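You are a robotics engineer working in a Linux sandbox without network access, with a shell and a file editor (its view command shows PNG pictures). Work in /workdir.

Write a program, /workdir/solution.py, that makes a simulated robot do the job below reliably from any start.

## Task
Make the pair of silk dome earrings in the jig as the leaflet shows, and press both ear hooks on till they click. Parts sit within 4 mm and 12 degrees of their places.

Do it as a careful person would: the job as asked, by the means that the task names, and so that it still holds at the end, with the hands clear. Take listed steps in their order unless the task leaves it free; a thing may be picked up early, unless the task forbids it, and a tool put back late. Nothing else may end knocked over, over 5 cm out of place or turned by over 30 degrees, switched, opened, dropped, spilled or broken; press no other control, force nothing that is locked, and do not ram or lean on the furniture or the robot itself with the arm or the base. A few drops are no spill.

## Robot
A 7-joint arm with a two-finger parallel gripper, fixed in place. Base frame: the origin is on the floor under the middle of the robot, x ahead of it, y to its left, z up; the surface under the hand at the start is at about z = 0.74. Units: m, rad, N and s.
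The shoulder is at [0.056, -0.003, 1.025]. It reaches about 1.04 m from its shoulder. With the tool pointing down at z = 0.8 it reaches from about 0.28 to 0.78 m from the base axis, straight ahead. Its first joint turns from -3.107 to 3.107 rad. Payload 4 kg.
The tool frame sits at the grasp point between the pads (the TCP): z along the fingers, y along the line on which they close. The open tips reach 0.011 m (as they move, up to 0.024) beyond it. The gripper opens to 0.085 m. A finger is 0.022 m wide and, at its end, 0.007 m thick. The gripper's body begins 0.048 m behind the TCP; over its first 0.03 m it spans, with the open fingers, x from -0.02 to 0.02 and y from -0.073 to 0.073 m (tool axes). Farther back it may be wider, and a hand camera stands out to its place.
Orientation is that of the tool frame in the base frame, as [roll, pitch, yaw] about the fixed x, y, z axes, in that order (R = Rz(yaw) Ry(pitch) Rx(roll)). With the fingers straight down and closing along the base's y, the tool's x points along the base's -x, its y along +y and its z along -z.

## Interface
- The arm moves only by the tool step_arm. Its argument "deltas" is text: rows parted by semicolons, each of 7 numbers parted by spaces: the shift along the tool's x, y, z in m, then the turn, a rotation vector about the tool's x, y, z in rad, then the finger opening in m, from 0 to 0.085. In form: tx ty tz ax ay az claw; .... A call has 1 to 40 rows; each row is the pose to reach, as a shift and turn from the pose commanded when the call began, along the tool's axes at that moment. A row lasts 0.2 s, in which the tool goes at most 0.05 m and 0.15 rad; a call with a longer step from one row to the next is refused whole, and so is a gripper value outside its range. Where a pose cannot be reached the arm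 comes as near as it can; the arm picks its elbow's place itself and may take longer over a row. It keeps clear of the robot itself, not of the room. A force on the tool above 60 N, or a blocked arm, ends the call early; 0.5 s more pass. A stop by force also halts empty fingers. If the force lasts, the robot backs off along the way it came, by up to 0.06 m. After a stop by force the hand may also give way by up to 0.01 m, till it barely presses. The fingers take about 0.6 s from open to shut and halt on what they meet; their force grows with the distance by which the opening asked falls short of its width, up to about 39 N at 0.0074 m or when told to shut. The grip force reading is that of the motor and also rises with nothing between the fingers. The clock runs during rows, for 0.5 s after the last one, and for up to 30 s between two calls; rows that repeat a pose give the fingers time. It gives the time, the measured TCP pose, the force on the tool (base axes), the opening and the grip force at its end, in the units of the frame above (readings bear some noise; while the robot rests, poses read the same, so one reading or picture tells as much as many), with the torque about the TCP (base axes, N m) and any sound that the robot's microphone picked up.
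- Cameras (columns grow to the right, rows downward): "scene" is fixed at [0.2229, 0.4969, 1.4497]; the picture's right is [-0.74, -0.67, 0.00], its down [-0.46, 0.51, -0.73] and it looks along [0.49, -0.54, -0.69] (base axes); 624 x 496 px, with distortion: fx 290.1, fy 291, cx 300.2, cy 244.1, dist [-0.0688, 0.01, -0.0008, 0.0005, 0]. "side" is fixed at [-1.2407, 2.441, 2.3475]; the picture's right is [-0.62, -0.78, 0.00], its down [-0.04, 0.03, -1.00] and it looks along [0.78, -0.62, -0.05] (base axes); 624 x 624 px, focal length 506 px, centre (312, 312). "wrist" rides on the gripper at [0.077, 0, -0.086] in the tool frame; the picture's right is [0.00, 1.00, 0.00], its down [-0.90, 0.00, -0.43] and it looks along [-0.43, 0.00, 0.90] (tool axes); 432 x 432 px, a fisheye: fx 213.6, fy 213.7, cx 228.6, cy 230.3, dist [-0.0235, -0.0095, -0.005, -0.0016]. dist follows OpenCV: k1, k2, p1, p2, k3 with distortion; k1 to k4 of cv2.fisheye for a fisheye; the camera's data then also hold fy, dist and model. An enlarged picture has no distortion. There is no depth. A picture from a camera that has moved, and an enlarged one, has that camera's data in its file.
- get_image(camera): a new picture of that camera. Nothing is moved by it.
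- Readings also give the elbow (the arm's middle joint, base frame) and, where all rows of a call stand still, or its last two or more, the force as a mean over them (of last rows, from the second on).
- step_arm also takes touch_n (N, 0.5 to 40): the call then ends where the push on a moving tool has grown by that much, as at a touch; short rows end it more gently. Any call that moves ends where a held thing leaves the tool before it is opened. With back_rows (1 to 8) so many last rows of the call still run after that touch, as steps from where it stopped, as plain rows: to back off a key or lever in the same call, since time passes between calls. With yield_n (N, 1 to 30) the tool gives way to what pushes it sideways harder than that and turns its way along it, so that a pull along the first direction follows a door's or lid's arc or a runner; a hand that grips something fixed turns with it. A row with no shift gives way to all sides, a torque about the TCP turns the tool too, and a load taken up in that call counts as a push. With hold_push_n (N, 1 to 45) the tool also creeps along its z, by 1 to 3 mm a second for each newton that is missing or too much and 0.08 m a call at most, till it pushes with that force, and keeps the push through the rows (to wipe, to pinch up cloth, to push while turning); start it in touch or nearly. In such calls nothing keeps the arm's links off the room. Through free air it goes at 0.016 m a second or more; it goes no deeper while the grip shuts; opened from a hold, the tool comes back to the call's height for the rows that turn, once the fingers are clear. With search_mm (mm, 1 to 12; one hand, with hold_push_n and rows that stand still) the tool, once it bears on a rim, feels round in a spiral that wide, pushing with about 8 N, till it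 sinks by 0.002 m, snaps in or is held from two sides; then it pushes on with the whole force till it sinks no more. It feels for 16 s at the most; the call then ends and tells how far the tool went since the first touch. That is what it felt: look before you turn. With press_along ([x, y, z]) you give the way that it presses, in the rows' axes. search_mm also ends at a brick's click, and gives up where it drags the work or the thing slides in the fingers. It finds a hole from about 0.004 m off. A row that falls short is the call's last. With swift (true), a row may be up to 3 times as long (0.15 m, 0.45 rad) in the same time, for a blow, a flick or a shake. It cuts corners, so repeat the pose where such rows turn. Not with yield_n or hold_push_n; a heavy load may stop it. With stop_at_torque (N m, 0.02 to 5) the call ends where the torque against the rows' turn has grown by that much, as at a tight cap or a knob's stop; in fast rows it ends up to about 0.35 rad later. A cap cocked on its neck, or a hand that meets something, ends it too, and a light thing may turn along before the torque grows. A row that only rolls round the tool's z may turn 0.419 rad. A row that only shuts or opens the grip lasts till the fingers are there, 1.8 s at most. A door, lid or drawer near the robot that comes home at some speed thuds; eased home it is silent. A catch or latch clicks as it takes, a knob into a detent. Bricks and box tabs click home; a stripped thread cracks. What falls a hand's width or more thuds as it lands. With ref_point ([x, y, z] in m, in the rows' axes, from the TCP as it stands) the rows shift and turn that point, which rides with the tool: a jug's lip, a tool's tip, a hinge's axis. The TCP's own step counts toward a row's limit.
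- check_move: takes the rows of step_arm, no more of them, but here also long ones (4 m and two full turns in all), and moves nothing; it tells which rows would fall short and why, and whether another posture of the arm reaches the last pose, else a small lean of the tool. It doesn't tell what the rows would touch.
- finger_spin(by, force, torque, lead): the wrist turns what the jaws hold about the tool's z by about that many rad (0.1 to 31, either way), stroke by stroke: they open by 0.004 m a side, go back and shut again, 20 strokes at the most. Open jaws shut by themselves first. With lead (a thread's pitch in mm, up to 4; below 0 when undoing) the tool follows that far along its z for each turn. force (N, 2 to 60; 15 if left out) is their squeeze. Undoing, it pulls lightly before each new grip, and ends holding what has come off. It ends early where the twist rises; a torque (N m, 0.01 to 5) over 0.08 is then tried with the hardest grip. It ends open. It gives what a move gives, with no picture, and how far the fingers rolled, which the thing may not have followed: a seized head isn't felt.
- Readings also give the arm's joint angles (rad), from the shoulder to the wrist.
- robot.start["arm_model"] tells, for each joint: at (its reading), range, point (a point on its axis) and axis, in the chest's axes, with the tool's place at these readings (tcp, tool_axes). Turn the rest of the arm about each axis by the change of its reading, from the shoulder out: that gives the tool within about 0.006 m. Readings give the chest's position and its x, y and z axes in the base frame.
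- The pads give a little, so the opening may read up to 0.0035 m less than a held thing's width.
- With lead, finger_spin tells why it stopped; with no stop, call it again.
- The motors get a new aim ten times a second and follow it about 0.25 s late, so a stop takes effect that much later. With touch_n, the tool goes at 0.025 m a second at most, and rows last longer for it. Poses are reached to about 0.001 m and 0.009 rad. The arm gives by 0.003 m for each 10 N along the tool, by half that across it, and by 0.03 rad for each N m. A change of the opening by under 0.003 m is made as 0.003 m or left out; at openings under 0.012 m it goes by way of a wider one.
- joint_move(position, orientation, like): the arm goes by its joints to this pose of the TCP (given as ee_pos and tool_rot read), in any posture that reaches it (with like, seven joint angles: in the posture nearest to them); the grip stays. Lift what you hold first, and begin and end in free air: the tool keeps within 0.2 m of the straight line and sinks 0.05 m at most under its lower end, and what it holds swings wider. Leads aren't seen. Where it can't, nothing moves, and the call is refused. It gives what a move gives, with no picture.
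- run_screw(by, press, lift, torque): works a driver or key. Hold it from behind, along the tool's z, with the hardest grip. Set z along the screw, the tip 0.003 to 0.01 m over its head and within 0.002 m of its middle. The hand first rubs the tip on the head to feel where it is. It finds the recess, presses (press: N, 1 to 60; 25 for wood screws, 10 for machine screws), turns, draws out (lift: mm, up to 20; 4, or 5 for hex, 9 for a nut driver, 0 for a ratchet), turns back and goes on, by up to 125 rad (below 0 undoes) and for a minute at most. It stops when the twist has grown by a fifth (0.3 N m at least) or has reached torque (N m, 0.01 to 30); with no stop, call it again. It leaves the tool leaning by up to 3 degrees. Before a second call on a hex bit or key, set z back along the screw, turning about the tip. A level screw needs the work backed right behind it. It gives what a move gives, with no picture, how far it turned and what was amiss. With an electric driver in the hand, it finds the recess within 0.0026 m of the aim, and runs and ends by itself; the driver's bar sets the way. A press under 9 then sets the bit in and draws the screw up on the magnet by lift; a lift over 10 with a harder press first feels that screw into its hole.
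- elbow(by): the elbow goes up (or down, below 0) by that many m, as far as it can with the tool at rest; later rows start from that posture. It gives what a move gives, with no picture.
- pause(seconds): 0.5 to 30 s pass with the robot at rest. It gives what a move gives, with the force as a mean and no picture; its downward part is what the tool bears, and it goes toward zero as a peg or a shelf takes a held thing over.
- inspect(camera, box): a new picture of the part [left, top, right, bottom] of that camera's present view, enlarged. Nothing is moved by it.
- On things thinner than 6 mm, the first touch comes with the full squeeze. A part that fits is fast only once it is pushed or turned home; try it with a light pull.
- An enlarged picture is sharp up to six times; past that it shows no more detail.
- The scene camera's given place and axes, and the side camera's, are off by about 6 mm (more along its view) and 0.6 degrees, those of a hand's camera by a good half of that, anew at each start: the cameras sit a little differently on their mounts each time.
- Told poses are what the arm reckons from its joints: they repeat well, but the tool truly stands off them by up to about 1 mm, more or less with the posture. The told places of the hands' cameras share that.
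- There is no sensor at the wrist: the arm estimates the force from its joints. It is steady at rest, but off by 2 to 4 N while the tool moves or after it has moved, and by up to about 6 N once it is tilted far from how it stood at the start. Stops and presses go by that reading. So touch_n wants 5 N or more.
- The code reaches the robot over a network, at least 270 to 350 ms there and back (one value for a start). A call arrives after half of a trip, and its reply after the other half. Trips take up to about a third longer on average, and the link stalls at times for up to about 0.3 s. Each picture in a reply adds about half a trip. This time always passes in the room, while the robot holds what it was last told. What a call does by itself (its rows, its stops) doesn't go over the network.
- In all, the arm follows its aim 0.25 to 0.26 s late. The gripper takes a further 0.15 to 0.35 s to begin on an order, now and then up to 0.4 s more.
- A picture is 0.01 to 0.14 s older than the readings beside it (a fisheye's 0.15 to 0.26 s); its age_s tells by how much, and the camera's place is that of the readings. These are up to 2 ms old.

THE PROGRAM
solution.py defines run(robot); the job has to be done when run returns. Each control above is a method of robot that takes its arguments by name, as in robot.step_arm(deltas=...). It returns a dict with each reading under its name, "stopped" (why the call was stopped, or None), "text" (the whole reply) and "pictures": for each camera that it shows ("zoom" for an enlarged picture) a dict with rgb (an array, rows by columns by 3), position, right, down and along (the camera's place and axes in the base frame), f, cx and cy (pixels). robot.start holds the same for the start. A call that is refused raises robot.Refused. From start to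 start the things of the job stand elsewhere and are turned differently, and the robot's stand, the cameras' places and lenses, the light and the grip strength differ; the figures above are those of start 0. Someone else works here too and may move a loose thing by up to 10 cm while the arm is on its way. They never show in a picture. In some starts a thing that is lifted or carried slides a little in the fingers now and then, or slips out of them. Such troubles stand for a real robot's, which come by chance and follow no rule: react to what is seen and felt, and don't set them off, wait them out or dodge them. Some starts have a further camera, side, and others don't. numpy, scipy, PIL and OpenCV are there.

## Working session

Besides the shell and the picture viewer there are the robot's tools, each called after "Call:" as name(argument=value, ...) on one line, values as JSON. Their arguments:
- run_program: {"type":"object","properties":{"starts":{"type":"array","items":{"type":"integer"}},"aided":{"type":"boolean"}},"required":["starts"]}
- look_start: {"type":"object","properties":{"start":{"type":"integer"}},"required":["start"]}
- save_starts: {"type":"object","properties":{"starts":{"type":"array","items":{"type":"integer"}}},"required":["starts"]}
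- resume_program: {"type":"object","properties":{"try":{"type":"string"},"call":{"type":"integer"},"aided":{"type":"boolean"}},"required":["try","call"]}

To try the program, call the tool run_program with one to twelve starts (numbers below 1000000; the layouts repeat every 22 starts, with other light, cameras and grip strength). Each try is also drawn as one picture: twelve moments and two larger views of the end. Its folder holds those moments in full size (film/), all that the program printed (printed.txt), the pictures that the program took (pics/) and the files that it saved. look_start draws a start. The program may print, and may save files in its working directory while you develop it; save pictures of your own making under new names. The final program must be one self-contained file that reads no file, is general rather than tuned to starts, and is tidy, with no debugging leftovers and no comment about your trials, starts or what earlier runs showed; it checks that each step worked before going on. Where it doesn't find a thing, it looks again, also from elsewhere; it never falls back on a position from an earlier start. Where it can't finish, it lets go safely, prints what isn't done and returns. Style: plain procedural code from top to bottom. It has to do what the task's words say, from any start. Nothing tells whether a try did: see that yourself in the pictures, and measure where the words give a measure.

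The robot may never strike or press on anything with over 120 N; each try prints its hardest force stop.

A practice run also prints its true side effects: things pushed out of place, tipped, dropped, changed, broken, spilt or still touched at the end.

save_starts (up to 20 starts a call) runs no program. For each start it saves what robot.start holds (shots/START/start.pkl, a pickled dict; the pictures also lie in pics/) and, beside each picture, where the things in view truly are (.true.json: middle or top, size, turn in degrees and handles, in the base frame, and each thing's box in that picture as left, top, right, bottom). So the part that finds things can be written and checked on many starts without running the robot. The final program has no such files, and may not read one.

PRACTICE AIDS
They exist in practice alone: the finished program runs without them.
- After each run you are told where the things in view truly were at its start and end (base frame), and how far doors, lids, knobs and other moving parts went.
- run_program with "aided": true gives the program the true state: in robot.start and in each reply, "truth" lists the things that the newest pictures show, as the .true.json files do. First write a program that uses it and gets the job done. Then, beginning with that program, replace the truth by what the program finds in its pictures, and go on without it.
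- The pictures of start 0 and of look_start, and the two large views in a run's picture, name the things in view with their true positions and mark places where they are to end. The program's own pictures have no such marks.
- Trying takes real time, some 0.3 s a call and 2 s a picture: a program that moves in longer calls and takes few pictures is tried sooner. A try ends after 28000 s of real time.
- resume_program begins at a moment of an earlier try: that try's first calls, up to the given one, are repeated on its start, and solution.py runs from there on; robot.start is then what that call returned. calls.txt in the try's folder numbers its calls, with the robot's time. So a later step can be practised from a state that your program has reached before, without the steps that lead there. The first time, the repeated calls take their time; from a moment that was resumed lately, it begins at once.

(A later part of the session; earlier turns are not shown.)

```bash
cd /workdir; cat dev/src/10_head.py dev/src/15_parts.py dev/src/20_arm.py
```

```text
"""Makes the pair of silk dome earrings: pins, domes, spacers, beads and ear hooks, in that order.

Everything is found with the wrist camera. Parts are located by fitting their outlines to pairs of
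enlarged pictures, grasps and paths are checked against a simple model of hand and table, and every
step is looked at before the next one begins.
"""
from types import SimpleNamespace

import cv2
import numpy as np
from scipy import ndimage
from scipy.optimize import least_squares
from scipy.spatial.transform import Rotation

MM = 0.001
UP = np.array([0.0, 0.0, 1.0])

S = SimpleNamespace()  # what is known of the robot and the table; filled in by run()


class Setback(Exception):
    """A step did not work out and has to be tried again."""


# ---------------------------------------------------------------- geometry

def unit(v):
    return np.asarray(v, float) / max(np.linalg.norm(v), 1e-12)


def turn(vector):
    return Rotation.from_rotvec(vector).as_matrix()


def turn_vector(R):
    return Rotation.from_matrix(R).as_rotvec()


def about_z(angle):
    c, s = np.cos(angle), np.sin(angle)
    return np.array([[c, -s, 0], [s, c, 0], [0, 0, 1]])


def about_y(angle):
    c, s = np.cos(angle), np.sin(angle)
    return np.array([[c, 0, s], [0, 1, 0], [-s, 0, c]])


def wrap(angle):
    return (angle + np.pi) % (2 * np.pi) - np.pi


def heading(v):
    return np.arctan2(v[1], v[0])


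def angle_between(a, b):
    return np.arctan2(np.linalg.norm(np.cross(a, b)), np.dot(a, b))


def shortest_turn(a, b):
    """Rotation vector that takes direction a to direction b."""
    axis = np.cross(a, b)
    if np.linalg.norm(axis) < 1e-9:
        axis = np.cross(a, [0.6, 0.8, 0.1])
    return unit(axis) * angle_between(a, b)


def flat_distance(a, b):
    return np.hypot(a[0] - b[0], a[1] - b[1])


def hand(side, tilt=0.0, roll=0.0):
    """Tool orientation with the camera towards heading `side`; a positive tilt lifts the camera."""
    return about_z(side) @ about_y(-tilt) @ turn([roll, 0, 0]) @ np.diag([1.0, -1.0, -1.0])


# ---------------------------------------------------------------- the things
# A part's frame has its origin in the middle of the foot and z along the pin. Profiles are in mm.

def rings(*profile):
    """Points on a body of revolution, from (height, radius) pairs."""
    angles = np.linspace(0, 2 * np.pi, 32, endpoint=False)
    return MM * np.array([(r * np.cos(a), r * np.sin(a), h) for h, r in profile for a in angles])


def balls(points, radius):
    """Spheres (x, y, z, radius) round the points."""
    return np.c_[points, np.full(len(points), radius * MM)]


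def on_axis(*heights):
    return MM * np.outer(heights, UP)


def block(half_x, half_y, *heights):
    return MM * np.array([(x, y, z) for x in (-half_x, half_x) for y in (-half_y, half_y) for z in heights])


def shaft(bottom):
    return rings((bottom, 1.15), (61.5, 1.15), (64, 0.1))


BOARD_HALF = np.array([0.12, 0.26])
BOARD_THICKNESS = 11 * MM
LEAFLET_LEAN = np.radians(27)
JIG_HALF = MM * np.array([75, 32, 11.5])
HOLES = MM * np.array([(-40, 0, 23), (40, 0, 23)])
HOLE_DEPTH = 11 * MM
HOOK_WIRE = MM * np.array([(0, 0, h) for h in (16, 17.5, 19, 20.5, 22)]
                          + [(4.6 - 4.6 * np.cos(a), 0, 23.6 + 4.6 * np.sin(a)) for a in np.linspace(0, np.pi, 7)]
                          + [(9.2, 0, h) for h in (22, 20.5, 19, 17.5)])
DOME_ARC = np.linspace(0.08, 1.5, 9)
DOME_RIM = rings((0, 17.6))  # shows only from below
DOME_CAP = 18.5 * MM  # the height at which a pin meets the hole in the dome's top


def grip(height, width, depth, squeeze):
    """Where a thing is held, its width there, how far the tips reach past that, and the opening to ask for."""
    return SimpleNamespace(height=height * MM, width=width * MM, depth=depth * MM, squeeze=squeeze * MM)


# For each kind: its height, the height of its thickest piece, its seat above the pin's foot, its grip,
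# its outlines by colour, its gold wire if it has one, and spheres that fill it.
KINDS = {
    "jig": SimpleNamespace(
        colour="light", height=23 * MM, middle=11.5 * MM, seat=None, grip=grip(7, 64, 5, 0), wire=None,
        outlines=[("light", [block(70, 27.2, 23)]), ("light", [block(70, 27.2, 13.5, 23)]),
                  ("dark", [block(74.8, 31.5, 1, 13.5)]), ("dark", [rings((0, 4.3)) + hole for hole in HOLES])],
        spheres=balls(np.vstack([block(x, y, 6, 17) for x in (14, 41, 69) for y in (9, 26)]), 6)),
    "pin": SimpleNamespace(
        colour="gold", height=64 * MM, middle=24 * MM, seat=0.0, grip=grip(26, 8.2, 7, 0), wire=None,
        outlines=[("gold", [rings((16.5, 3), (29.7, 4)), shaft(29.7)])],
        spheres=np.vstack([balls(on_axis(4.4, 11, 19, 26), 4.4), balls(on_axis(34, 41, 48, 55, 62.5), 1.5)])),
    "dome": SimpleNamespace(
        colour="teal", height=20.3 * MM, middle=9 * MM, seat=13 * MM, grip=grip(5, 36, 3.6, 29), wire=rings((18.1, 8.6)),
        outlines=[("teal", [rings(*zip(3 + 17.3 * np.sin(DOME_ARC), 17.75 * np.cos(DOME_ARC)))])],
        spheres=np.vstack([balls(on_axis(10.2), 10.2), balls(rings((11, 6.5))[2::4], 7.3), balls(rings((6, 12))[::4], 6)])),
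    "spacer": SimpleNamespace(
        colour="gold", height=8 * MM, middle=4 * MM, seat=33 * MM, grip=grip(4, 13.7, 2.7, 6), wire=None,
        outlines=[("studded", [rings((0, 5.3), (3, 6.4), (5.5, 6.4), (8, 6.1))])],
        spheres=balls(rings((4, 3))[::4], 4)),
    "bead": SimpleNamespace(
        colour="blue", height=14 * MM, middle=7 * MM, seat=41 * MM, grip=grip(7, 16.5, 5.5, 11), wire=None,
        outlines=[("blue", [rings((0, 5), (1.2, 7), (3.5, 8), (7, 8.4), (10.5, 8), (12.8, 7), (14, 5))])],
        spheres=balls(rings((7, 1.4))[::4], 7)),
    "hook": SimpleNamespace(
        colour="gold", height=29 * MM, middle=6.5 * MM, seat=55 * MM, grip=grip(7.2, 13, 5, 0), wire=HOOK_WIRE,
        outlines=[("gold", [rings((0, 4.9), (1.5, 6.25), (10.6, 6.25), (13.5, 3))])],
        spheres=np.vstack([balls(on_axis(6.3), 6.3), balls(HOOK_WIRE[1::2], 0.6)])),
}
ORDER = ("pin", "dome", "spacer", "bead", "hook")
REVERSIBLE = ("spacer", "bead")
HOOK_FLAT = np.pi / 8  # the hook's barrel has eight flats, the first at this angle from its wire
FINGER_GAP = 9 * MM
RELEASE_GAP = 15 * MM


def pose(kind, c, R):
    return SimpleNamespace(kind=kind, c=c, R=R)


def placed(points, part):
    return points @ part.R.T + part.c


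def with_axis(axis):
    """A frame whose z is the axis and whose y is level."""
    return about_z(heading(axis)) @ about_y(angle_between(axis, UP))


def reversed_part(part):
    return pose(part.kind, placed(KINDS[part.kind].height * UP, part), part.R @ about_y(np.pi))


def moved(part, change, pivot):
    """The part shifted by change[:3] and turned by change[3:] about the point of its axis at height `pivot`."""
    R = turn(change[3:]) @ part.R
    return pose(part.kind, part.c + change[:3] + pivot * (part.R[:, 2] - R[:, 2]), R)


def in_tool(part, p, R):
    return pose(part.kind, R.T @ (part.c - p), R.T @ part.R)


def in_room(held):
    return pose(held.kind, S.p + S.R @ held.c, S.R @ held.R)

# ---------------------------------------------------------------- the arm and what it must not touch

def measure_arm(start):
    """Shoulder and link lengths, from the arm model."""
    model = start["arm_model"]
    points = np.array(model["point"])
    S.shoulder = np.array(start["chest position"]) + [points[0, 0], points[0, 1], points[1, 2]]
    S.upper_arm = np.linalg.norm(points[3] - points[1])
    S.forearm = np.linalg.norm(points[5] - points[3])
    S.hand_length = np.linalg.norm(np.array(model["tcp"]) - points[5])


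def wrist_reach(p, R):
    return p - S.hand_length * R[:, 2] - S.shoulder


def joints_for(p, R):
    """Joint angles of the elbow-up posture that comes nearest to a tool pose."""
    w, a, b = wrist_reach(p, R), S.upper_arm, S.forearm
    elbow = np.arccos(np.clip((w @ w - a * a - b * b) / (2 * a * b), -1, 1))
    lift = np.arctan2(np.hypot(w[0], w[1]), w[2]) - np.arctan2(b * np.sin(elbow), a + b * np.cos(elbow))
    M = (about_z(heading(w)) @ about_y(lift + elbow)).T @ R @ about_z(np.pi)
    return np.array([heading(w), lift, 0.0, elbow, -np.arctan2(M[1, 2], M[0, 2]),
                     np.arccos(np.clip(M[2, 2], -1, 1)), -np.arctan2(M[2, 1], -M[2, 0])])


def pose_for(q):
    """The tool pose at these joint angles."""
    upper, fore = about_z(q[0]) @ about_y(q[1]), about_z(q[0]) @ about_y(q[1] + q[3])
    R = fore @ about_z(-q[4]) @ about_y(q[5]) @ about_z(np.pi - q[6])
    return S.shoulder + S.upper_arm * upper[:, 2] + S.forearm * fore[:, 2] + S.hand_length * R[:, 2], R


def reachable(p, R, slack=0.0):
    """Whether the pose is well inside the arm's range; slack from 0 to 1 gives up the reserve."""
    q = joints_for(p, R)
    reach = np.linalg.norm(wrist_reach(p, R))
    return (0.29 - 0.02 * slack < reach < S.upper_arm + S.forearm - 0.022 + 0.012 * slack
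            and abs(q[4]) < 1.7 + 0.5 * slack and 0.3 - 0.15 * slack < q[5] < 1.92 + 0.08 * slack
            and abs(q[6]) < 2.8 + 0.15 * slack)


def tip_reach(opening):
    """How far the finger tips lie beyond the TCP; they swing on an arc."""
    return np.sqrt(0.0571 ** 2 - (opening / 2 - 0.0049) ** 2) - 0.0330


def grid(xs, ys, zs, radius):
    return [(x, y, z, radius) for x in xs for y in ys for z in zs]


def hand_spheres(opening):
    """The hand as spheres (x, y, z, radius) in the tool frame."""
    tip, half, spheres = tip_reach(opening), opening / 2, []
    for s in (1, -1):
        pad = s * (half + np.array([0, 0.0035, 0.007]))
        spheres += grid(np.linspace(-0.011, 0.011, 7), pad, [tip], 0)
        spheres += grid([-0.011, 0, 0.011], pad[::2], tip - np.array([0.004, 0.008, 0.014, 0.022]), 0)
        spheres += grid([-0.007, 0.007], [s * (half + 0.009)], tip - np.array([0.014, 0.024]), 0.006)
        spheres += grid([0], [s * (half + 0.014)], [tip - 0.04], 0.016)
        spheres += grid([0], [s * (0.04 + 0.3 * half)], [-0.045, -0.07], 0.02)
    spheres += grid([0], [0], [-0.09, -0.12], 0.043) + grid([0], [0], [-0.16, -0.21, -0.26, -0.31], 0.05)
    spheres += grid([0.082], [0], [-0.097], 0.022) + grid([0.058], [-0.028, 0, 0.028], [-0.16], 0.026)
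    spheres += grid([-0.047], [-0.015, 0.015], [-0.095, -0.115], 0.017)
    return np.array(spheres)


def solid(centre, half=(0, 0, 0), R=np.eye(3), radius=0.0):
    """An obstacle: a box with rounded edges."""
    return np.r_[centre, half, R.ravel(), radius]


def distances(points, solids):
    """Distance of every point from every solid."""
    solids = np.asarray(solids)
    axes = solids[:, 6:15].reshape(-1, 3, 3)
    q = np.abs((points[None] - solids[:, None, :3]) @ axes) - solids[:, None, 3:6]
    return np.linalg.norm(np.maximum(q, 0), axis=2) + np.minimum(q.max(axis=2), 0) - solids[:, 15:]


def clearance(p, R, spheres, solids):
    return (distances(spheres[:, :3] @ R.T + p, solids) - spheres[:, 3]).min()


def placed_spheres(part):
    spheres = KINDS[part.kind].spheres
    return np.c_[placed(spheres[:, :3], part), spheres[:, 3]]


def moving_spheres():
    """The hand together with what it holds."""
    return np.vstack([hand_spheres(S.width)] + ([placed_spheres(S.held)] if S.held else []))


# ---------------------------------------------------------------- moving

def note(reply):
    S.p = np.array(reply["ee_pos"], float)
    S.R = Rotation.from_euler("xyz", reply["tool_rot"]).as_matrix()
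    S.width, S.force = reply["grip_width"], np.array(reply.get("mean force", reply["force"]), float)
    S.clicks += any(row.startswith("heard") and ("snap" in row or "click" in row) for row in reply["text"].split("\n"))
    return reply


def lean_and_side(R):
    lean = shortest_turn(-UP, R[:, 2])
    return lean, heading(turn(-lean) @ R[:, 0])


def wrist_swing(p0, R0, p1, R1):
    """The turn about the vertical between two poses that keeps the last joint inside its range."""
    q = joints_for(p1, R1) - joints_for(p0, R0)
    return q[0] + q[6] + wrap(lean_and_side(R1)[1] - lean_and_side(R0)[1] - q[0] - q[6])


def line(p0, R0, p1, R1, step):
    """Poses on the straight way to a goal, at most `step` apart."""
    (lean0, side0), (lean1, _) = lean_and_side(R0), lean_and_side(R1)
    swing = wrist_swing(p0, R0, p1, R1)
    count = max(np.linalg.norm(p1 - p0) / step, (abs(swing) + np.linalg.norm(lean1 - lean0)) / 0.14, 1)
    return [(p0 + f * (p1 - p0), turn(lean0 + f * (lean1 - lean0)) @ hand(side0 + f * swing))
            for f in np.linspace(0, 1, int(np.ceil(count)) + 1)[1:]]


def curve(p0, R0, p1, R1, step):
    """Poses on the way to a goal on which all joints turn evenly."""
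    def poses(count):
        return [pose_for(q) for q in np.linspace(joints_for(p0, R0), joints_for(p1, R1), count + 1)]

    rough = poses(20)
    longest = max(max(np.linalg.norm(b[0] - a[0]) / step, np.linalg.norm(turn_vector(a[1].T @ b[1])) / 0.135)
                  for a, b in zip(rough, rough[1:]))
    return poses(int(20 * longest) + 1)[1:-1] + [(p1, R1)]


def follow(poses, **options):
    """Moves through the poses, one to a row, and returns the last reply."""
    p0, R0 = S.p, S.R
    for first in range(0, len(poses), 40):
        batch = poses[first:first + 40]
        rows = [np.r_[R0.T @ (p - p0), turn_vector(R0.T @ R), S.opening] for p, R in batch]
        text = "; ".join(" ".join(f"{v:.5f}" for v in row) for row in rows)
        reply = note(S.robot.step_arm(deltas=text, **options))
        p0, R0 = batch[-1]
        if reply["stopped"] or np.linalg.norm(S.p - p0) > 0.015:
            break
    return reply


def glide(p=None, R=None, step=0.04, rest=0, **options):
    """Moves straight to a pose and rests there for some rows."""
    poses = line(S.p, S.R, S.p if p is None else p, S.R if R is None else R, step)
    return follow(poses + poses[-1:] * rest, **options)


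def set_fingers(opening):
    S.opening = float(np.clip(opening, 0, 0.085))
    for _ in range(3):
        if not glide(rest=2)["stopped"]:
            break


def swing_to(p, R):
    """Goes to a pose in free air by the joints, into the elbow-up posture."""
    note(S.robot.joint_move(position=p.tolist(), orientation=Rotation.from_matrix(R).as_euler("xyz").tolist(),
                            like=joints_for(p, R).tolist()))


def within_reach(p, R):
    """The point, drawn towards the robot or pushed away from it until the arm reaches it."""
    for _ in range(40):
        w = wrist_reach(p, R)
        if 0.31 < np.linalg.norm(w) < S.upper_arm + S.forearm - 0.025:
            break
        p = p + 0.005 * unit([w[0], w[1], 0]) * (1 if np.linalg.norm(w) < 0.5 else -1)
    return p


def routes(p0, R0, p1, R1):
    """Ways to a pose as lists of legs (shape, position, orientation), the most direct first."""
    yield [(line, p1, R1)]
    for z in max(p0[2], p1[2]) + np.array([0, 0.02, 0.045, 0.08, 0.13]):
        rise, over = within_reach(np.r_[p0[:2], z], R0), within_reach(np.r_[p1[:2], z], R1)
        for shape in (line, curve):
            yield [(line, rise, R0), (shape, over, R1), (line, p1, R1)]


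def trace(route, step):
    """The poses along a route, with a short rest at each corner."""
    poses = [(S.p, S.R)]
    for shape, p, R in route:
        if np.linalg.norm(p - poses[-1][0]) > 1e-6 or not np.allclose(R, poses[-1][1]):
            poses += poses[-1:] * 2 * (len(poses) > 1) + shape(*poses[-1], p, R, step)
    return poses[1:] or poses


def free_route(p, R):
    """The most direct route on which the arm stays in its range and the hand keeps its distance, or None."""
    spheres, solids = moving_spheres(), obstacles()
    ends = [(end, clearance(*end, spheres, solids) - 0.002) for end in ((S.p, S.R), (p, R))]
    cramped = not reachable(S.p, S.R, 1)

    def free(q, Q):
        away = [np.linalg.norm(q - end[0]) + 0.05 * np.linalg.norm(Q - end[1]) for end, _ in ends]
        margin = min(0.012, *(room + 0.3 * max(d - 0.05, 0) for (_, room), d in zip(ends, away)))
        return (reachable(q, Q, 1) or cramped and away[0] < 0.12) and clearance(q, Q, spheres, solids) > margin

    return next((route for route in routes(S.p, S.R, p, R) if all(free(*at) for at in trace(route, 0.008))), None)


def travel(p, R, rest=0):
    """Goes to a pose by a free route."""
    for _ in range(3):
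        route = free_route(p, R)
        if route is None:
            raise Setback("there is no free way")
        poses = trace(route, 0.03 if S.held else 0.045)
        reply = follow(poses + poses[-1:] * rest)
        if not check_hold(reply):
            break
    if np.linalg.norm(S.p - p) > 0.008 or np.linalg.norm(S.R - R) > 0.1:
        raise Setback("the arm did not arrive")
```

```bash
cd /workdir; cat dev/src/30_camera.py dev/src/40_vision.py
```

```text
# ---------------------------------------------------------------- taking pictures

def camera_axes(picture):
    axes = np.column_stack([picture["right"], picture["down"], picture["along"]])
    return Rotation.from_matrix(axes).as_matrix()


def measure_camera(start):
    """The wrist camera's lens and its told place on the hand."""
    picture = start["pictures"]["wrist"]
    S.lens = picture
    S.mount_p = S.R.T @ (np.array(picture["position"]) - S.p)
    S.mount_R = S.R.T @ camera_axes(picture)
    S.mount_error = np.zeros(6)


def camera_pose(view, error=None):
    """Place and axes of the camera for a view, corrected for the error of its mount."""
    error = S.mount_error if error is None else error
    axes = view.R @ S.mount_R
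    return view.p + view.R @ S.mount_p + axes @ error[:3], axes @ turn(error[3:])


def project(view, points, error=None):
    position, axes = camera_pose(view, error)
    q = (np.atleast_2d(points) - position) @ axes
    lens = view.lens
    if lens.get("model") != "fisheye":
        return q[:, :2] / q[:, 2:] * lens["f"] + [lens["cx"], lens["cy"]]
    radius = np.maximum(np.hypot(q[:, 0], q[:, 1]), 1e-9)
    angle = np.arctan2(radius, q[:, 2])
    bent = angle * np.polyval(list(lens["dist"])[::-1] + [1], angle ** 2)
    return q[:, :2] * (bent / radius)[:, None] * [lens["f"], lens["fy"]] + [lens["cx"], lens["cy"]]


def ray(view, pixel):
    """Origin and direction of the line of sight through a pixel of an enlarged view."""
    position, axes = camera_pose(view)
    lens = view.lens
    return position, unit(axes @ [pixel[0] - lens["cx"], pixel[1] - lens["cy"], lens["f"]])


def pixels_per_metre(view, point):
    position, axes = camera_pose(view)
    return view.lens["f"] / ((point - position) @ axes[:, 2])


def as_view(picture):
    """A picture with the tool pose it was taken from, which is also the newest known pose."""
    S.R = camera_axes(picture) @ S.mount_R.T
    S.p = np.array(picture["position"]) - S.R @ S.mount_p
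    return SimpleNamespace(lens=picture, rgb=picture["rgb"].astype(np.float32), p=S.p, R=S.R,
                           width=S.width, maps={})


def wide_view():
    if S.width < 0.08:
        set_fingers(0.085)
    return as_view(S.robot.get_image(camera="wrist")["pictures"]["wrist"])


def close_view(target, radius):
    """An enlarged picture of what lies within `radius` of a point."""
    here = SimpleNamespace(lens=S.lens, p=S.p, R=S.R)
    half = np.clip(1.05 * S.lens["f"] * radius / np.linalg.norm(target - camera_pose(here)[0]), 36, 130)
    size = np.array(S.lens["rgb"].shape[1::-1])
    centre = np.clip(project(here, target)[0], half, size - half)
    box = [int(v) for v in np.r_[centre - half, centre + half]]
    return as_view(S.robot.inspect(camera="wrist", box=box)["pictures"]["zoom"])


def viewpoints(target, R, distance, slant):
    """Two free tool positions from which the target is seen past the fingers, or None."""
    spheres, solids, found = moving_spheres(), obstacles(), []
    for side in (slant, -slant):
        sight = R @ unit([-0.9 * slant, side, 1])
        for d in np.arange(distance, distance + 0.11, 0.012):
            p = target - d * sight - R @ S.mount_p
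            if reachable(p, R) and clearance(p, R, spheres, solids) > 0.016:
                found.append(p)
                break
        else:
            return None
    return sorted(found, key=lambda p: np.linalg.norm(p - S.p))


def effort(p, R):
    """How much the hand has to turn to get to a pose."""
    return abs(wrist_swing(S.p, S.R, p, R)) + angle_between(S.R[:, 2], R[:, 2])


def handy_orientations(target, side):
    """Orientations to look from, the nearest to an upright hand at a heading first."""
    options = [(abs(offset) + 5 * tilt, hand(side + offset, tilt))
               for offset in np.radians(np.arange(-180, 180, 30)) for tilt in (0, 0.3, 0.55)]
    return [R for cost, R in sorted(options, key=lambda o: o[0] + 0.6 * abs(joints_for(target, o[1])[6]))]


def stereo_views(target, radius, distance=0.17, slant=0.4, orientations=None, aside=0.0):
    """Two enlarged pictures of a point from different sides; `aside` turns the hand from its present heading."""
    for R in orientations or handy_orientations(target, lean_and_side(S.R)[1] + aside):
        places = viewpoints(target, R, distance, slant)
        if places:
            views = []
            for p in places:
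                travel(p, R, rest=3)
                views.append(close_view(target, radius))
            return views
    raise Setback("there is no place to look from")

# ---------------------------------------------------------------- colours and outlines

ANY_WAY = np.diag([0.02, 0.02, 0.02, 1, 1, 1])


def tints(rgb):
    """Red over green and green over blue, on a log scale, and both zero on the board's grey mat."""
    level = np.log(rgb + 8)
    return level[..., 0] - level[..., 1] - S.cast[0], level[..., 1] - level[..., 2] - S.cast[1]


def colour_maps(rgb):
    """For each colour of the job, a map that goes from 0 outside to 1 inside."""
    smooth = cv2.GaussianBlur(rgb, (0, 0), 0.8)
    red, green = tints(smooth)
    bright = smooth > np.maximum(0.95 * smooth.max(axis=(0, 1)), 190)
    red = np.where(bright[..., 0], np.maximum(red, 0.1), red)
    maps = {"gold": np.minimum((green - red) / 0.5, (red + 0.35) / 0.2),
            "teal": np.minimum(-red / 0.7, (green + 0.55) / 0.2),
            "blue": -green / 0.7,
            "brown": red / 0.2}
    maps = {name: np.clip(values, 0, 1).astype(np.float32) for name, values in maps.items()}
    maps["light"] = np.log(smooth[..., 0] + 8) / 0.5
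    maps["dark"] = -maps["light"]
    # A burnt-out patch that is bordered by gold is a glint on gold.
    glints, count = ndimage.label(bright[..., 1])
    borders = (cv2.dilate(glints.astype(np.float32), disc(3)).astype(int) * (glints == 0)).ravel()
    beside = cv2.dilate(maps["gold"], disc(11)).ravel() > 0.5
    share = np.bincount(borders, beside, count + 1) / (np.bincount(borders, None, count + 1) + 4)
    share[0] = 0
    maps["gold"][cv2.dilate(share[glints], disc(3)) > 0.4] = 1
    return maps


def colour_map(view, colour):
    maps = view.maps
    if not maps:
        maps.update(colour_maps(view.rgb))
    if colour == "studded" and colour not in maps:  # gold, with the gaps that stones leave in it closed
        maps[colour] = cv2.morphologyEx(np.uint8(255 * maps["gold"]), cv2.MORPH_CLOSE, disc(61)) / np.float32(255)
    if colour == "wire" and colour not in maps:  # gold, or a thin streak of light
        streaks = cv2.morphologyEx(np.log(cv2.GaussianBlur(view.rgb, (0, 0), 0.8) + 40), cv2.MORPH_TOPHAT, disc(11))
        maps[colour] = np.maximum(maps["gold"], np.clip((streaks[..., 1:].max(axis=2) - 0.15) / 0.2, 0, 1))
    return maps[colour]


def sample(image, pixels):
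    pixels = pixels.astype(np.float32)
    return cv2.remap(image, pixels[..., 0], pixels[..., 1], cv2.INTER_LINEAR)


def disc(diameter):
    return cv2.getStructuringElement(cv2.MORPH_ELLIPSE, (int(diameter) // 2 * 2 + 1,) * 2)


def outline(view, pieces, part):
    """Points (in the part's frame) on the outline of convex pieces, and the outward normals in the picture."""
    hulls, points, normals, owner = [], [], [], []
    for index, piece in enumerate(pieces):
        pixels = project(view, placed(piece, part))
        loop = cv2.convexHull(pixels.astype(np.float32), returnPoints=False)[:, 0]
        loop = np.r_[loop, loop[0]]
        sides = np.diff(pixels[loop], axis=0)
        along = np.r_[0, np.cumsum(np.linalg.norm(sides, axis=1))]
        at = np.arange(0.5, along[-1], max(4.0, along[-1] / 120))
        tangents = sides[np.searchsorted(along, at) - 1]
        points.append(np.column_stack([np.interp(at, along, piece[loop, k]) for k in range(3)]))
        normals.append(tangents[:, ::-1] * [1, -1] / np.linalg.norm(tangents, axis=1)[:, None])
        owner.append(np.full(len(at), index))
        hulls.append(pixels[loop].astype(np.float32))
    points, normals, owner = np.vstack(points), np.vstack(normals), np.concatenate(owner)
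    free = [all(cv2.pointPolygonTest(hull, tuple(pixel), True) < -1 for k, hull in enumerate(hulls) if k != own)
            for pixel, own in zip(project(view, placed(points, part)), owner)]
    return points[free], normals[free]


def centre_line(view, wire, part):
    """The points of a wire and its normals in the picture."""
    tangents = np.gradient(project(view, placed(wire, part)), axis=0)
    return wire, tangents[:, ::-1] * [1, -1] / np.maximum(np.linalg.norm(tangents, axis=1), 1e-6)[:, None]


def seek(view, image, points, normals, part, reach, thin):
    """Looks along each normal for the nearest edge, or for the middle of a thin line."""
    pixels = project(view, placed(points, part))
    seen = np.all((pixels > 3) & (pixels < np.array(image.shape[::-1]) - 4), axis=1)
    points, normals, pixels = points[seen], normals[seen], pixels[seen]
    if not seen.any():
        return SimpleNamespace(view=view, points=points, normals=normals, pixels=pixels, shift=np.zeros(0), count=0)
    scale = pixels_per_metre(view, part.c)
    offsets = np.arange(-int(reach * scale) - 2, int(reach * scale) + 3, 1.0)

    def at(more):
        return sample(image, pixels[:, None] + (offsets + more)[:, None] * normals[:, None])

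    flank = 1.2 * MM * scale
    response = (at(-1) + at(0) + at(1)) / 3 - np.maximum(at(-flank), at(flank)) if thin else at(-1.5) - at(1.5)
    weighted = np.tanh(response) * np.exp(-(offsets / offsets[-1]) ** 2)
    best = np.argmax(weighted[:, 1:-1], axis=1) + 1
    before, peak, after = (response[np.arange(len(best)), best + k] for k in (-1, 0, 1))
    shift = offsets[best] + np.clip((after - before) / np.maximum(2 * (2 * peak - before - after), 1e-3), -1, 1)
    ok = peak > 0.2
    masked = thin & (np.maximum(at(-flank), at(flank))[:, len(offsets) // 2] > 0.6)
    return SimpleNamespace(view=view, points=points[ok], normals=normals[ok], count=np.sum(ok | ~masked), shift=shift[ok] / scale,
                           pixels=(pixels + shift[:, None] * normals)[ok])


def edges(views, shape, part, reach):
    """What the pictures show near the outline of a shape at the part's pose."""
    found = []
    for view in views:
        if part.kind == "dome" and (camera_pose(view)[0] - part.c) @ part.R[:, 2] < 0:
            found.append(seek(view, colour_map(view, "teal"), *outline(view, [DOME_RIM], part), part, reach, False))
            continue
        for colour, pieces in shape.outlines:
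            found.append(seek(view, colour_map(view, colour), *outline(view, pieces, part), part, reach, False))
        if shape.wire is not None:
            image = colour_map(view, "wire" if part.kind == "hook" else "gold")
            found.append(seek(view, image, *centre_line(view, shape.wire, part), part, reach, True))
    return found


def misses(found, part, error=None):
    """Distances, in pixels, between found edges and the outline at a pose."""
    return np.concatenate([np.sum((project(e.view, placed(e.points, part), error) - e.pixels) * e.normals, axis=1)
                           for e in found])


def fit(views, part, shape=None, reach=3 * MM, ways=ANY_WAY):
    """Fits a part's pose to pictures. Each row of `ways` is a shift and turn by which it may well be off.

    The result's `match` is the share of its outline that the pictures confirm.
    """
    shape = shape or KINDS[part.kind]
    amounts, ways = np.zeros(len(ways)), np.array(ways)
    for width in (reach, reach, max(reach / 2, MM), 1.2 * MM, 0.8 * MM):
        found = edges(views, shape, moved(part, amounts @ ways, shape.middle), width)
        if sum(len(e.points) for e in found) < 10:
            break
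        soft = max(1.0, 0.25 * width * pixels_per_metre(views[0], part.c))

        def residuals(x):
            off = misses(found, moved(part, x @ ways, shape.middle)) / soft
            return np.r_[soft * np.sign(off) * np.sqrt(np.log1p(off ** 2)), 3 * x]

        amounts = least_squares(residuals, amounts, x_scale=0.1, max_nfev=8).x
    result = moved(part, amounts @ ways, shape.middle)
    found = edges(views, shape, result, 0.8 * MM)
    result.match = sum(np.exp(-(e.shift / (0.5 * MM)) ** 2).sum() for e in found) / max(sum(e.count for e in found), 1)
    return result


def silhouette(view, part, grow):
    """The pixels that a part covers, with a border."""
    shape, mask = KINDS[part.kind], np.zeros(view.rgb.shape[:2], np.uint8)
    for piece in shape.outlines[0][1]:
        cv2.fillConvexPoly(mask, cv2.convexHull(project(view, placed(piece, part)).round().astype(np.int32)), 1)
    if shape.wire is not None:
        cv2.polylines(mask, [project(view, placed(shape.wire, part)).round().astype(np.int32)], False, 1, 3)
    return cv2.dilate(mask, disc(2 * grow * pixels_per_metre(view, part.c))) > 0


def explained(views, part):
    """The share of its colour, close round a part, that the part accounts for."""
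    shares = []
    for view in views:
        colour = colour_map(view, KINDS[part.kind].colour)
        shares.append(colour[silhouette(view, part, 0.6 * MM)].sum() / (colour[silhouette(view, part, 3 * MM)].sum() + 1))
    return np.mean(shares)


def filled(views, part):
    """The share of a part's silhouette that has its colour."""
    return np.mean([colour_map(view, KINDS[part.kind].colour)[silhouette(view, part, 0)].sum()
                    / (silhouette(view, part, 0).sum() + 1) for view in views])


def crossing(rays):
    """The point nearest to several lines of sight."""
    flats = [np.eye(3) - np.outer(d, d) for _, d in rays]
    return np.linalg.solve(sum(flats), sum(F @ origin for F, (origin, _) in zip(flats, rays)))


def core(view, colour, near, within):
    """The middle pixel of the thickest patch of a colour near a point, or None."""
    scale = pixels_per_metre(view, near)
    mask = cv2.morphologyEx((colour_map(view, colour) > 0.5).astype(np.uint8), cv2.MORPH_CLOSE, disc(2.5 * MM * scale))
    depth = cv2.distanceTransform(ndimage.binary_fill_holes(mask).astype(np.uint8), cv2.DIST_L2, 5) / scale
    peaks = np.argwhere((depth == ndimage.maximum_filter(depth, int(14 * MM * scale))) & (depth > 2.2 * MM))[:, ::-1]
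    gaps = np.linalg.norm(peaks - project(view, near), axis=1)
    if not len(peaks) or gaps.min() > within * scale:
        return None
    column, row = peaks[np.argmin(gaps)]
    patches = ndimage.label(depth > 0.8 * depth[row, column])[0]
    return np.argwhere(patches == patches[row, column]).mean(axis=0)[::-1]


def wire_guesses(views, kind, middle):
    """Orientations of a pin or a hook at which its thin piece falls on something thin and gold."""
    marks = HOOK_WIRE if kind == "hook" else on_axis(*range(34, 64, 3))
    headings = np.linspace(0, 2 * np.pi, 36, endpoint=False)
    axes = [about_z(a) @ about_y(lean) for lean in np.radians(np.arange(0, 121, 8)) for a in headings]
    options = np.array([R @ about_z(a) for R in axes for a in headings[::2 if kind == "hook" else 36]])
    points = (middle + (marks - KINDS[kind].middle * UP) @ options.transpose(0, 2, 1)).reshape(-1, 3)
    score = 0
    for view in views:
        scale = pixels_per_metre(view, middle)
        thin = cv2.morphologyEx(colour_map(view, "wire"), cv2.MORPH_TOPHAT, disc(5 * MM * scale))
        thin = cv2.GaussianBlur(cv2.dilate(thin, disc(1.5 * MM * scale)), (0, 0), MM * scale)
        score = score + sample(thin, project(view, points).reshape(len(options), -1, 2)).mean(axis=1)
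    lying = np.abs(options[:, 2, 2]) < 0.15
    return options[np.r_[np.argsort(-score)[[0, 3, 12]], np.argmax(score * lying)]]


def fit_kind(views, kind, middle):
    """The best pose of a kind of part whose thickest piece is at a point."""
    def best(orientations, ways):
        tries = [fit(views, pose(kind, middle - KINDS[kind].middle * R[:, 2], R), ways=ways) for R in orientations]
        return max(tries, key=lambda part: part.match - 0.08 * (kind == "hook" and 0.2 < part.R[2, 2] < 0.95))

    if kind in ("pin", "hook"):
        return best(wire_guesses(views, kind, middle), ANY_WAY)
    headings = np.radians([0, 45, 90, 135])
    if kind == "dome":
        upright = best([np.eye(3)] + [about_z(2 * a) @ about_y(0.6) for a in headings], ANY_WAY)
        fallen = [fit(views, pose(kind, middle, about_z(2 * a) @ about_y(lean)), reach=5 * MM)
                  for a in headings for lean in (2.1, 2.6)]
        return max([upright] + fallen, key=lambda part: part.match - 0.1 * (part is not upright))
    # A round part most likely stands or lies flat; a leaning pose has to fit clearly better.
    standing = best([np.eye(3)], ANY_WAY[:3])
    lying = best([about_z(a) @ about_y(np.pi / 2) for a in headings], ANY_WAY[[0, 1, 2, 5]])
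    flat = standing if standing.match > lying.match - 0.02 else lying
    leaning = best([flat.R] + [about_z(2 * a) @ about_y(0.7) for a in headings], ANY_WAY)
    return leaning if leaning.match > flat.match + 0.1 else flat


def recognise(views, colour, near, within=0.025):
    """The part of a colour that two pictures show near a point, or None."""
    cores = [core(view, colour, near, within) for view in views]
    if any(pixel is None for pixel in cores):
        return None
    middle = crossing([ray(view, pixel) for view, pixel in zip(views, cores)])
    tries = [fit_kind(views, kind, middle) for kind in ORDER if KINDS[kind].colour == colour]
    return max(tries, key=lambda part: part.match * explained(views, part) ** 2
               - 0.04 * min(abs(height_above_ground(part)) / MM, 4))


def solve_mount(pairs, pins):
    """Finds the error of the camera's mount from pairs of pictures of one pin; returns the misfit left."""
    shape = KINDS["pin"]
    pin = pose("pin", np.mean([own.c for own in pins], axis=0), pins[0].R)
    pins = [pose("pin", own.c, turn(shortest_turn(pin.R[:, 2], own.R[:, 2])) @ pin.R) for own in pins]
    for _ in range(3):
        found = [e for views, own in zip(pairs, pins) for e in edges(views, shape, own, 1.5 * MM)]

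        def residuals(x):
            return np.r_[misses(found, moved(pin, x[:6], 0), x[6:]), x[3:6] @ pin.R[:, 2], x[6:9] / 0.002, x[9:] / 0.003]

        x = least_squares(residuals, np.r_[np.zeros(6), S.mount_error], loss="soft_l1", x_scale=([MM] * 3 + [0.01] * 3) * 2).x
        pin, S.mount_error = moved(pin, x[:6], 0), x[6:]
        pins = [pin] * len(pairs)
    return max(np.linalg.norm(placed(0.04 * UP, fit(views, pin)) - placed(0.04 * UP, pin)) for views in pairs)
```

```bash
cd /workdir; cat dev/src/50_table.py dev/src/60_find.py
```

```text
# ---------------------------------------------------------------- what is on the table

def ground():
    """The table and the board."""
    board = np.r_[S.board.c[:2], S.table_z]
    return [solid([0.7, 0, S.table_z - 0.1], [1, 1, 0.1]), solid(board, np.r_[BOARD_HALF + MM, BOARD_THICKNESS], S.board.R)]


def over_board(points, margin=0.0):
    return np.all(np.abs((points - S.board.c) @ S.board.R)[..., :2] < BOARD_HALF - margin, axis=-1)


def height_above_ground(part):
    return clearance(part.c, part.R, KINDS[part.kind].spheres, ground())


def middle_of(thing):
    return placed(KINDS[thing.kind].middle * UP, thing) if thing.kind else thing.c


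def bulk(thing):
    """The solids that stand for a thing; one that is only known by its colour gets a generous column."""
    if thing.kind is None:
        radius, height = {"gold": (0.012, 0.045), "teal": (0.022, 0.0), "blue": (0.012, 0.0)}[thing.colour]
        return [solid(thing.c, [0, 0, height], radius=radius)]
    if thing.kind == "jig":
        return [solid(middle_of(thing), JIG_HALF, thing.R)]
    return [solid(sphere[:3], radius=sphere[3] + 0.5 * MM) for sphere in placed_spheres(thing)]


def assembled():
    return [part for station in S.stations for part in station.parts]


def obstacles(but=None):
    solids = ground() + S.stands + S.clutter + S.bumps
    if S.leaflet is not None:
        face = S.leaflet.R @ about_y(LEAFLET_LEAN)
        solids.append(solid(S.leaflet.c + face @ [0.05, 0, 0.15], [0.05, S.leaflet.half, 0.15], face, 0.004))
    for thing in S.loose + assembled() + [S.jig]:
        if thing is not None and thing is not but:
            solids += bulk(thing)
    for station in S.stations:
        if station.doubt:  # it is not known what stands there
            solids.append(solid(placed(HOLES[station.hole] + 0.035 * UP, S.jig), [0, 0, 0.035], radius=0.016))
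    return np.array(solids)


def clutter_round(views, part):
    """Solids for what both pictures show close to a part: other parts, and the little pegs on the mat."""
    middle = middle_of(part)
    level = S.table_z + 3 * MM + BOARD_THICKNESS * over_board(middle)
    steps = np.arange(-0.036, 0.036, 0.5 * MM)
    points = np.stack(np.meshgrid(middle[0] + steps, middle[1] + steps, [level], indexing="ij"), axis=-1)[:, :, 0]
    tall, low, hidden = [], [], []
    for view in views:
        pixels = project(view, points.reshape(-1, 3)).reshape(points.shape[:2] + (2,))
        colours = np.max([colour_map(view, colour) for colour in ("gold", "teal", "blue")], axis=0)
        hidden.append(sample(np.float32(silhouette(view, part, (3 if part.kind == "dome" else 1.5) * MM)), pixels) > 0.5)
        tall.append((sample(colours, pixels) > 0.8) & ~hidden[-1])
        low.append((sample(colour_map(view, "brown"), pixels) > 0.75) & over_board(points, 0.008) & ~hidden[-1])
    solids = []
    for seen, height, least in ((tall, 0.014, 60), (low, 2.5 * MM, 6)):
        labels, count = ndimage.label(np.all(np.logical_or(seen, hidden), axis=0) & np.any(seen, axis=0))
        for patch in (points[labels == k] for k in range(1, count + 1)):
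            if len(patch) >= least:
                centre, size, angle = cv2.minAreaRect(patch[:, :2].astype(np.float32))
                solids.append(solid(np.r_[centre, level], np.r_[np.divide(size, 2), height], about_z(np.radians(angle))))
    return solids


def plan_view(view, z, cell):
    """A wide view redrawn as seen from straight above: the points of a level, their pixels, and which are seen."""
    xs, ys = np.arange(0.28, 1.0, cell), np.arange(-0.6, 0.6, cell)
    points = np.stack(np.meshgrid(xs, ys, [z], indexing="ij"), axis=-1)[:, :, 0]
    position, axes = camera_pose(view)
    sight = points - position
    in_tool = sight @ view.R
    seen = ((sight @ axes[:, 2] > 0.52 * np.linalg.norm(sight, axis=2)) & (in_tool[..., 0] > -0.63 * in_tool[..., 2]))
    pixels = np.full(points.shape[:2] + (2,), -9.0)
    pixels[seen] = project(view, points[seen])
    return points, pixels, seen & np.all((pixels > 1) & (pixels < np.array(view.rgb.shape[1::-1]) - 2), axis=2)


def grey_patches(view, z, cell):
    """The points of each large patch that is not wood: the mat, the leaflet, the floor."""
    points, pixels, seen = plan_view(view, z, cell)
    rgb = sample(view.rgb, pixels)
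    red = tints(cv2.GaussianBlur(rgb, (0, 0), 1))[0]
    levels = np.clip(128 + 600 * red[seen], 0, 255).astype(np.uint8)
    limit = (cv2.threshold(levels, 0, 255, cv2.THRESH_OTSU)[0] - 128) / 600
    grey = seen & (red < limit) & (rgb[..., 0] > 0.45 * np.median(rgb[seen, 0]))
    labels, count = ndimage.label(ndimage.binary_opening(grey, disc(0.01 / cell)))
    return [points[labels == k] for k in range(1, count + 1) if np.sum(labels == k) * cell ** 2 > 0.002]


def fullest_stretch(values, half):
    """The middle of the stretch of a given half length that holds most values, and how many it holds."""
    values = np.sort(values)
    middles = np.arange(values[0], values[-1], 0.5 * MM)
    counts = np.searchsorted(values, middles + half) - np.searchsorted(values, middles - half)
    counts = ndimage.gaussian_filter1d(counts.astype(float), 6)
    return middles[counts.argmax()], counts.max()


def find_board(view):
    """Looks for the board in a wide view, and takes its mat as the measure of grey."""
    cell = 2 * MM
    for patch in grey_patches(view, S.table_z + BOARD_THICKNESS, cell):
        options = [about_z(angle) for angle in np.radians(np.arange(-30, 30, 0.25))]
        fits = np.array([[fullest_stretch(patch @ R[:, k], BOARD_HALF[k] - 3 * MM) for k in (0, 1)] for R in options])
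        best = fits[:, :, 1].sum(axis=1).argmax()
        inside = fits[best, :, 1].min()
        if inside * cell ** 2 > 0.75 * 4 * np.prod(BOARD_HALF) and inside > 0.85 * len(patch):
            S.board = SimpleNamespace(c=options[best] @ np.r_[fits[best, :, 0], S.table_z], R=options[best])
            S.cast = S.cast + np.median(tints(sample(view.rgb, project(view, patch[::20])[None])), axis=(1, 2))
            return True
    return False


def find_leaflet(views):
    """Fits a line to the foot of the leaflet, which stands behind the board."""
    feet = []
    for view in views:
        for patch in grey_patches(view, S.table_z, 2 * MM):
            behind = patch[((patch - S.board.c) @ S.board.R)[:, 0] > BOARD_HALF[0] + 0.012]
            if len(behind) > 0.8 * len(patch):
                feet += [behind[behind[:, 1] == y][0] for y in np.unique(behind[:, 1])]
    S.leaflet = None
    if len(feet) > 40:
        feet = np.array(feet)
        options = [(angle, level) for angle in np.radians(np.arange(-20, 20, 0.5))
                   for level in np.percentile(feet @ about_z(angle)[:, 0], np.arange(2, 50, 3))]
        near = [np.abs(feet @ about_z(angle)[:, 0] - level) < 0.004 for angle, level in options]
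        best = np.argmax(np.sum(near, axis=1))
        R = about_z(options[best][0])
        foot = feet[near[best]] @ R
        ends = np.percentile(foot[:, 1], [0.5, 99.5])
        S.leaflet = SimpleNamespace(c=R @ [np.median(foot[:, 0]), ends.mean(), S.table_z], R=R, half=np.ptp(ends) / 2)


def hidden_by_leaflet(view, points):
    """Which points of the table a camera cannot see because the leaflet is in the way."""
    if S.leaflet is None:
        return np.zeros(points.shape[:-1], bool)
    face = S.leaflet.R @ about_y(LEAFLET_LEAN)
    eye, ends = (camera_pose(view)[0] - S.leaflet.c) @ face, (points - S.leaflet.c) @ face + [0.006, 0, 0]
    share = eye[0] / (eye[0] - np.maximum(ends[..., 0], 0))
    return (ends[..., 0] > 0) & (np.abs(eye[1] + share * (ends[..., 1] - eye[1])) < S.leaflet.half + 0.04)


def spot_jig(view):
    """Where a wide view shows two dark holes in a dark frame, and how clearly."""
    cell = 2 * MM
    points, pixels, seen = plan_view(view, S.table_z + 0.028, cell)
    marks = cv2.morphologyEx(sample(colour_map(view, "light"), pixels), cv2.MORPH_BLACKHAT, disc(0.022 / cell))
    silk = sample(cv2.dilate(colour_map(view, "teal") + colour_map(view, "blue"), disc(5)), pixels) > 0.4
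    marks = np.minimum(marks, 1.2) * (seen & ~silk & ~hidden_by_leaflet(view, points))
    marks = cv2.dilate(marks, disc(3))
    offsets = np.stack(np.meshgrid(*[np.arange(-44, 45) * cell] * 2, [0], indexing="ij"), axis=-1)[:, :, 0]
    best = None
    for angle in np.radians(np.arange(0, 180, 4)):
        local = np.abs(offsets @ about_z(angle))
        edge = np.max(local[..., :2] - JIG_HALF[:2], axis=2)
        from_hole = np.hypot(local[..., 0] - HOLES[1, 0], local[..., 1])
        frame, holes, plate = np.abs(edge) < 3 * MM, from_hole < 4 * MM, (edge < -0.01) & (from_hole > 0.011)
        score = cv2.filter2D(marks, -1, frame / frame.sum() + 0.5 * holes / holes.sum() - 2 * plate / plate.sum())
        if best is None or score.max() > best.match:
            middle = points.reshape(-1, 3)[score.argmax()]
            best = SimpleNamespace(kind="jig", c=middle - KINDS["jig"].height * UP, R=about_z(angle), match=score.max())
    return best


def find_hole(views, near):
    """The middle of the mouth of an empty hole of the jig near a point, or None."""
    rays = []
    for view in views:
        scale = pixels_per_metre(view, near)
        light = colour_map(view, "light")
        dark = cv2.GaussianBlur(cv2.morphologyEx(light, cv2.MORPH_BLACKHAT, np.ones((int(0.014 * scale),) * 2)),
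                                (0, 0), 1.5 * MM * scale)
        pixels = np.stack(np.meshgrid(*map(np.arange, dark.shape[::-1])), axis=-1)
        dark[np.linalg.norm(pixels - project(view, near), axis=2) > 0.013 * scale] = 0
        if dark.max() < 0.6:
            return None
        patches = ndimage.label(dark > 0.4 * dark.max())[0]
        rays.append(ray(view, pixels[patches == patches.flat[dark.argmax()]].mean(axis=0)))
    return crossing(rays)


def fit_jig(views, rough):
    """The jig's pose from two enlarged pictures, or None; it may lean on the edge of the board."""
    holes = [find_hole(views, point) for point in placed(HOLES, rough)]
    if any(hole is None for hole in holes) or abs(np.linalg.norm(holes[1] - holes[0]) - 0.08) > 0.003:
        return None
    level = turn(shortest_turn(rough.R[:, 0], holes[1] - holes[0])) @ rough.R
    rolled = [level @ turn([roll, 0, 0]) for roll in np.radians(np.arange(-21, 22, 7))]
    tries = [fit(views, pose("jig", np.mean(holes, axis=0) - R @ HOLES.mean(axis=0), R), reach=1.5 * MM) for R in rolled]
    return max(tries, key=lambda jig: jig.match)


def spot_parts(view):
    """Gold, teal and blue patches in a wide view: things of which only the colour and a line of sight are known."""
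    cell, eye = 1.5 * MM, camera_pose(view)[0]
    points, pixels, seen = plan_view(view, S.table_z + 0.019, cell)
    seen &= ~hidden_by_leaflet(view, points) & (np.linalg.norm(points - eye, axis=2) < 0.36)
    seen &= sample(view.rgb[..., 1] + view.rgb[..., 2], pixels) > 20
    spots = []
    for colour, size in (("gold", 3 * MM), ("teal", 8 * MM), ("blue", 4 * MM)):
        strength = cv2.GaussianBlur(sample(colour_map(view, colour), pixels) * seen, (0, 0), size / cell)
        peaks = (strength == cv2.dilate(strength, disc(6 * size / cell))) & (strength > 0.45)
        spots += [SimpleNamespace(kind=None, colour=colour, c=point, eye=eye) for point in points[peaks]]
    return spots


def same_thing(part, thing):
    """Whether a known part accounts for another part, or for a patch of colour."""
    if thing.kind is not None:
        return np.linalg.norm(middle_of(part) - middle_of(thing)) < 0.008
    shape = KINDS[part.kind]
    aside = np.cross(placed(shape.spheres[:, :3], part) - thing.eye, unit(thing.c - thing.eye))
    return thing.colour == shape.colour and np.min(np.linalg.norm(aside, axis=1) - shape.spheres[:, 3]) < 0.005

# ---------------------------------------------------------------- finding things

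def view_from_above(y):
    """A wide view of the whole work place."""
    p, R = np.array([0.47, y, S.table_z + 0.29]), hand(0, 0.25)
    if S.board is None:
        swing_to(p, R)
        glide(rest=1)
    else:
        travel(p, R, rest=2)
    return wide_view()


def get_bearings():
    """Finds the board, the leaflet and roughly the jig, and then the loose parts."""
    for y in (0, 0.18, -0.18):
        S.overview = view_from_above(y)
        if find_board(S.overview):
            break
    else:
        raise Setback("the board is not to be seen")
    find_leaflet([S.overview])
    S.jig = spot_jig(S.overview)
    survey()


def survey(wide=False):
    """Looks over the board, or with `wide` over all the table within reach, and lists the loose things."""
    rows = [(-0.24, 0.0)] * wide + [(-0.07, 0.0), (0.1, 0.15)]
    columns = np.arange(-2, 3) * 0.2 if wide else np.arange(-1, 2) * 0.2
    if S.p[1] > S.board.c[1]:
        columns = columns[::-1]
    spots, S.survey = [], []
    for row, (ahead, tilt) in enumerate(rows):
        for left in columns[::(-1) ** row]:
            R = hand(0, tilt)
            p = within_reach(S.board.c + S.board.R @ [ahead, left, 0.23] - R @ S.mount_p, R)
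            while clearance(p, R, moving_spheres(), obstacles()) < 0.02 and p[2] < S.table_z + 0.25:
                p = within_reach(p + [-0.01, 0, 0.01], R)
            travel(p, R, rest=2)
            S.survey.append(wide_view())
            spots += spot_parts(S.survey[-1])
    S.loose = [part for part in S.loose if part.kind and any(same_thing(part, spot) for spot in spots)]
    for spot in sorted(spots, key=lambda spot: flat_distance(spot.c, spot.eye)):
        if not any(same_thing(thing, spot) if thing.kind else thing.colour == spot.colour
                   and flat_distance(thing.c, spot.c) < 0.014 for thing in S.loose + assembled()):
            S.loose.append(spot)


def without(things, thing):
    return [other for other in things if other is not thing]


def look_at(thing):
    """Looks closely at a loose thing and puts what it turns out to be in its place; returns that, or None."""
    colour, near = KINDS[thing.kind].colour if thing.kind else thing.colour, middle_of(thing)
    try:
        for aside in (0, 1.6):
            views = stereo_views(near, 0.045, aside=aside)
            part = recognise(views, colour, near)
            if part is not None and part.match > 0.6 or all(core(view, colour, near, 0.025) is None for view in views):
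                break
    finally:
        S.loose = without(S.loose, thing)
    if part is None or part.match < 0.45 or any(same_thing(other, part) for other in assembled()):
        return None
    S.loose = [other for other in S.loose if not same_thing(part, other)] + [part]
    gap = height_above_ground(part)
    if S.calibrated and abs(gap) < 2.5 * MM:
        S.table_z += gap
    if part.kind == "pin" and part.R[2, 2] > 0.9 and abs(gap) < 0.015:
        S.stands = [stand for stand in S.stands if flat_distance(stand, part.c) > 0.02]
        S.stands.append(solid(part.c, [0.016, 0.016, 0.008], S.board.R))
    S.clutter = clutter_round(views, part)
    return part


def find(kind):
    """A loose part of a kind, just measured."""
    for wide in (False, True, None):
        while True:
            options = [thing for thing in S.loose if thing.kind == kind or not thing.kind and thing.colour == KINDS[kind].colour]
            if not options:
                break
            part = look_at(min(options, key=lambda thing: (thing.kind is None, thing.c[0])))
            if part is not None and part.kind == kind:
                return part
        if wide is not None:
            survey(wide)
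    raise Setback(f"no {kind} is to be seen")


def calibrate():
    """Measures how the camera really sits on the hand, by looking at a pin from all round."""
    pin, pairs, pins = find("pin"), [], []
    middle = placed(KINDS["pin"].height / 2 * UP, pin)
    stances = [(-2.1, 0), (-0.9, 0.45), (0.3, -0.3), (1.5, 0.45), (2.1, 0)]
    for side, tilt in stances[::-1 if joints_for(S.p, S.R)[6] < 0 else 1]:
        R = hand(heading(middle) + side, tilt)
        if viewpoints(middle, R, 0.16, 0.4):
            views = stereo_views(middle, 0.035, 0.16, orientations=[R])
            seen = recognise(views, "gold", middle_of(pin))
            if seen is not None and seen.kind == "pin" and seen.match > 0.55:
                pairs.append(views)
                pins.append(seen)
    if len(pairs) < 3 or solve_mount(pairs, pins) > 2.2 * MM:
        S.mount_error = np.zeros(6)
        raise Setback("the camera could not be calibrated")
    gap = height_above_ground(fit([view for views in pairs for view in views], pins[0], reach=0.008))
    S.table_z += gap * (abs(gap) < 0.008)
    find_board(S.overview)
    find_leaflet([S.overview] + S.survey)
    S.calibrated = True


def locate_jig():
    """Measures the jig's pose, first where it was last seen and then wherever a wide view shows it."""
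    for y in (None, 0, 0.18, -0.18):
        rough = S.jig if y is None else spot_jig(view_from_above(y))
        if rough is None:
            continue
        if S.jig is not None and rough.R[:, 0] @ S.jig.R[:, 0] < 0:
            rough.R = rough.R @ about_z(np.pi)
        views = stereo_views(middle_of(rough), 0.1, 0.23, 0.33)
        jig = fit(views, fit(views, rough, reach=0.008)) if assembled() else fit_jig(views, rough)
        if jig is not None and jig.match > 0.35:
            update_jig(jig)
            return
    raise Setback("the jig is not to be seen")


def carry_along(parts, old, new):
    """Moves parts, in the mind, together with a thing that was thought to be at one pose and is at another."""
    for part, own in [(part, in_tool(part, old.c, old.R)) for part in parts]:
        part.c, part.R = placed(own.c, new), new.R @ own.R


def update_jig(jig):
    carry_along(assembled(), S.jig, jig)
    S.jig = jig
```

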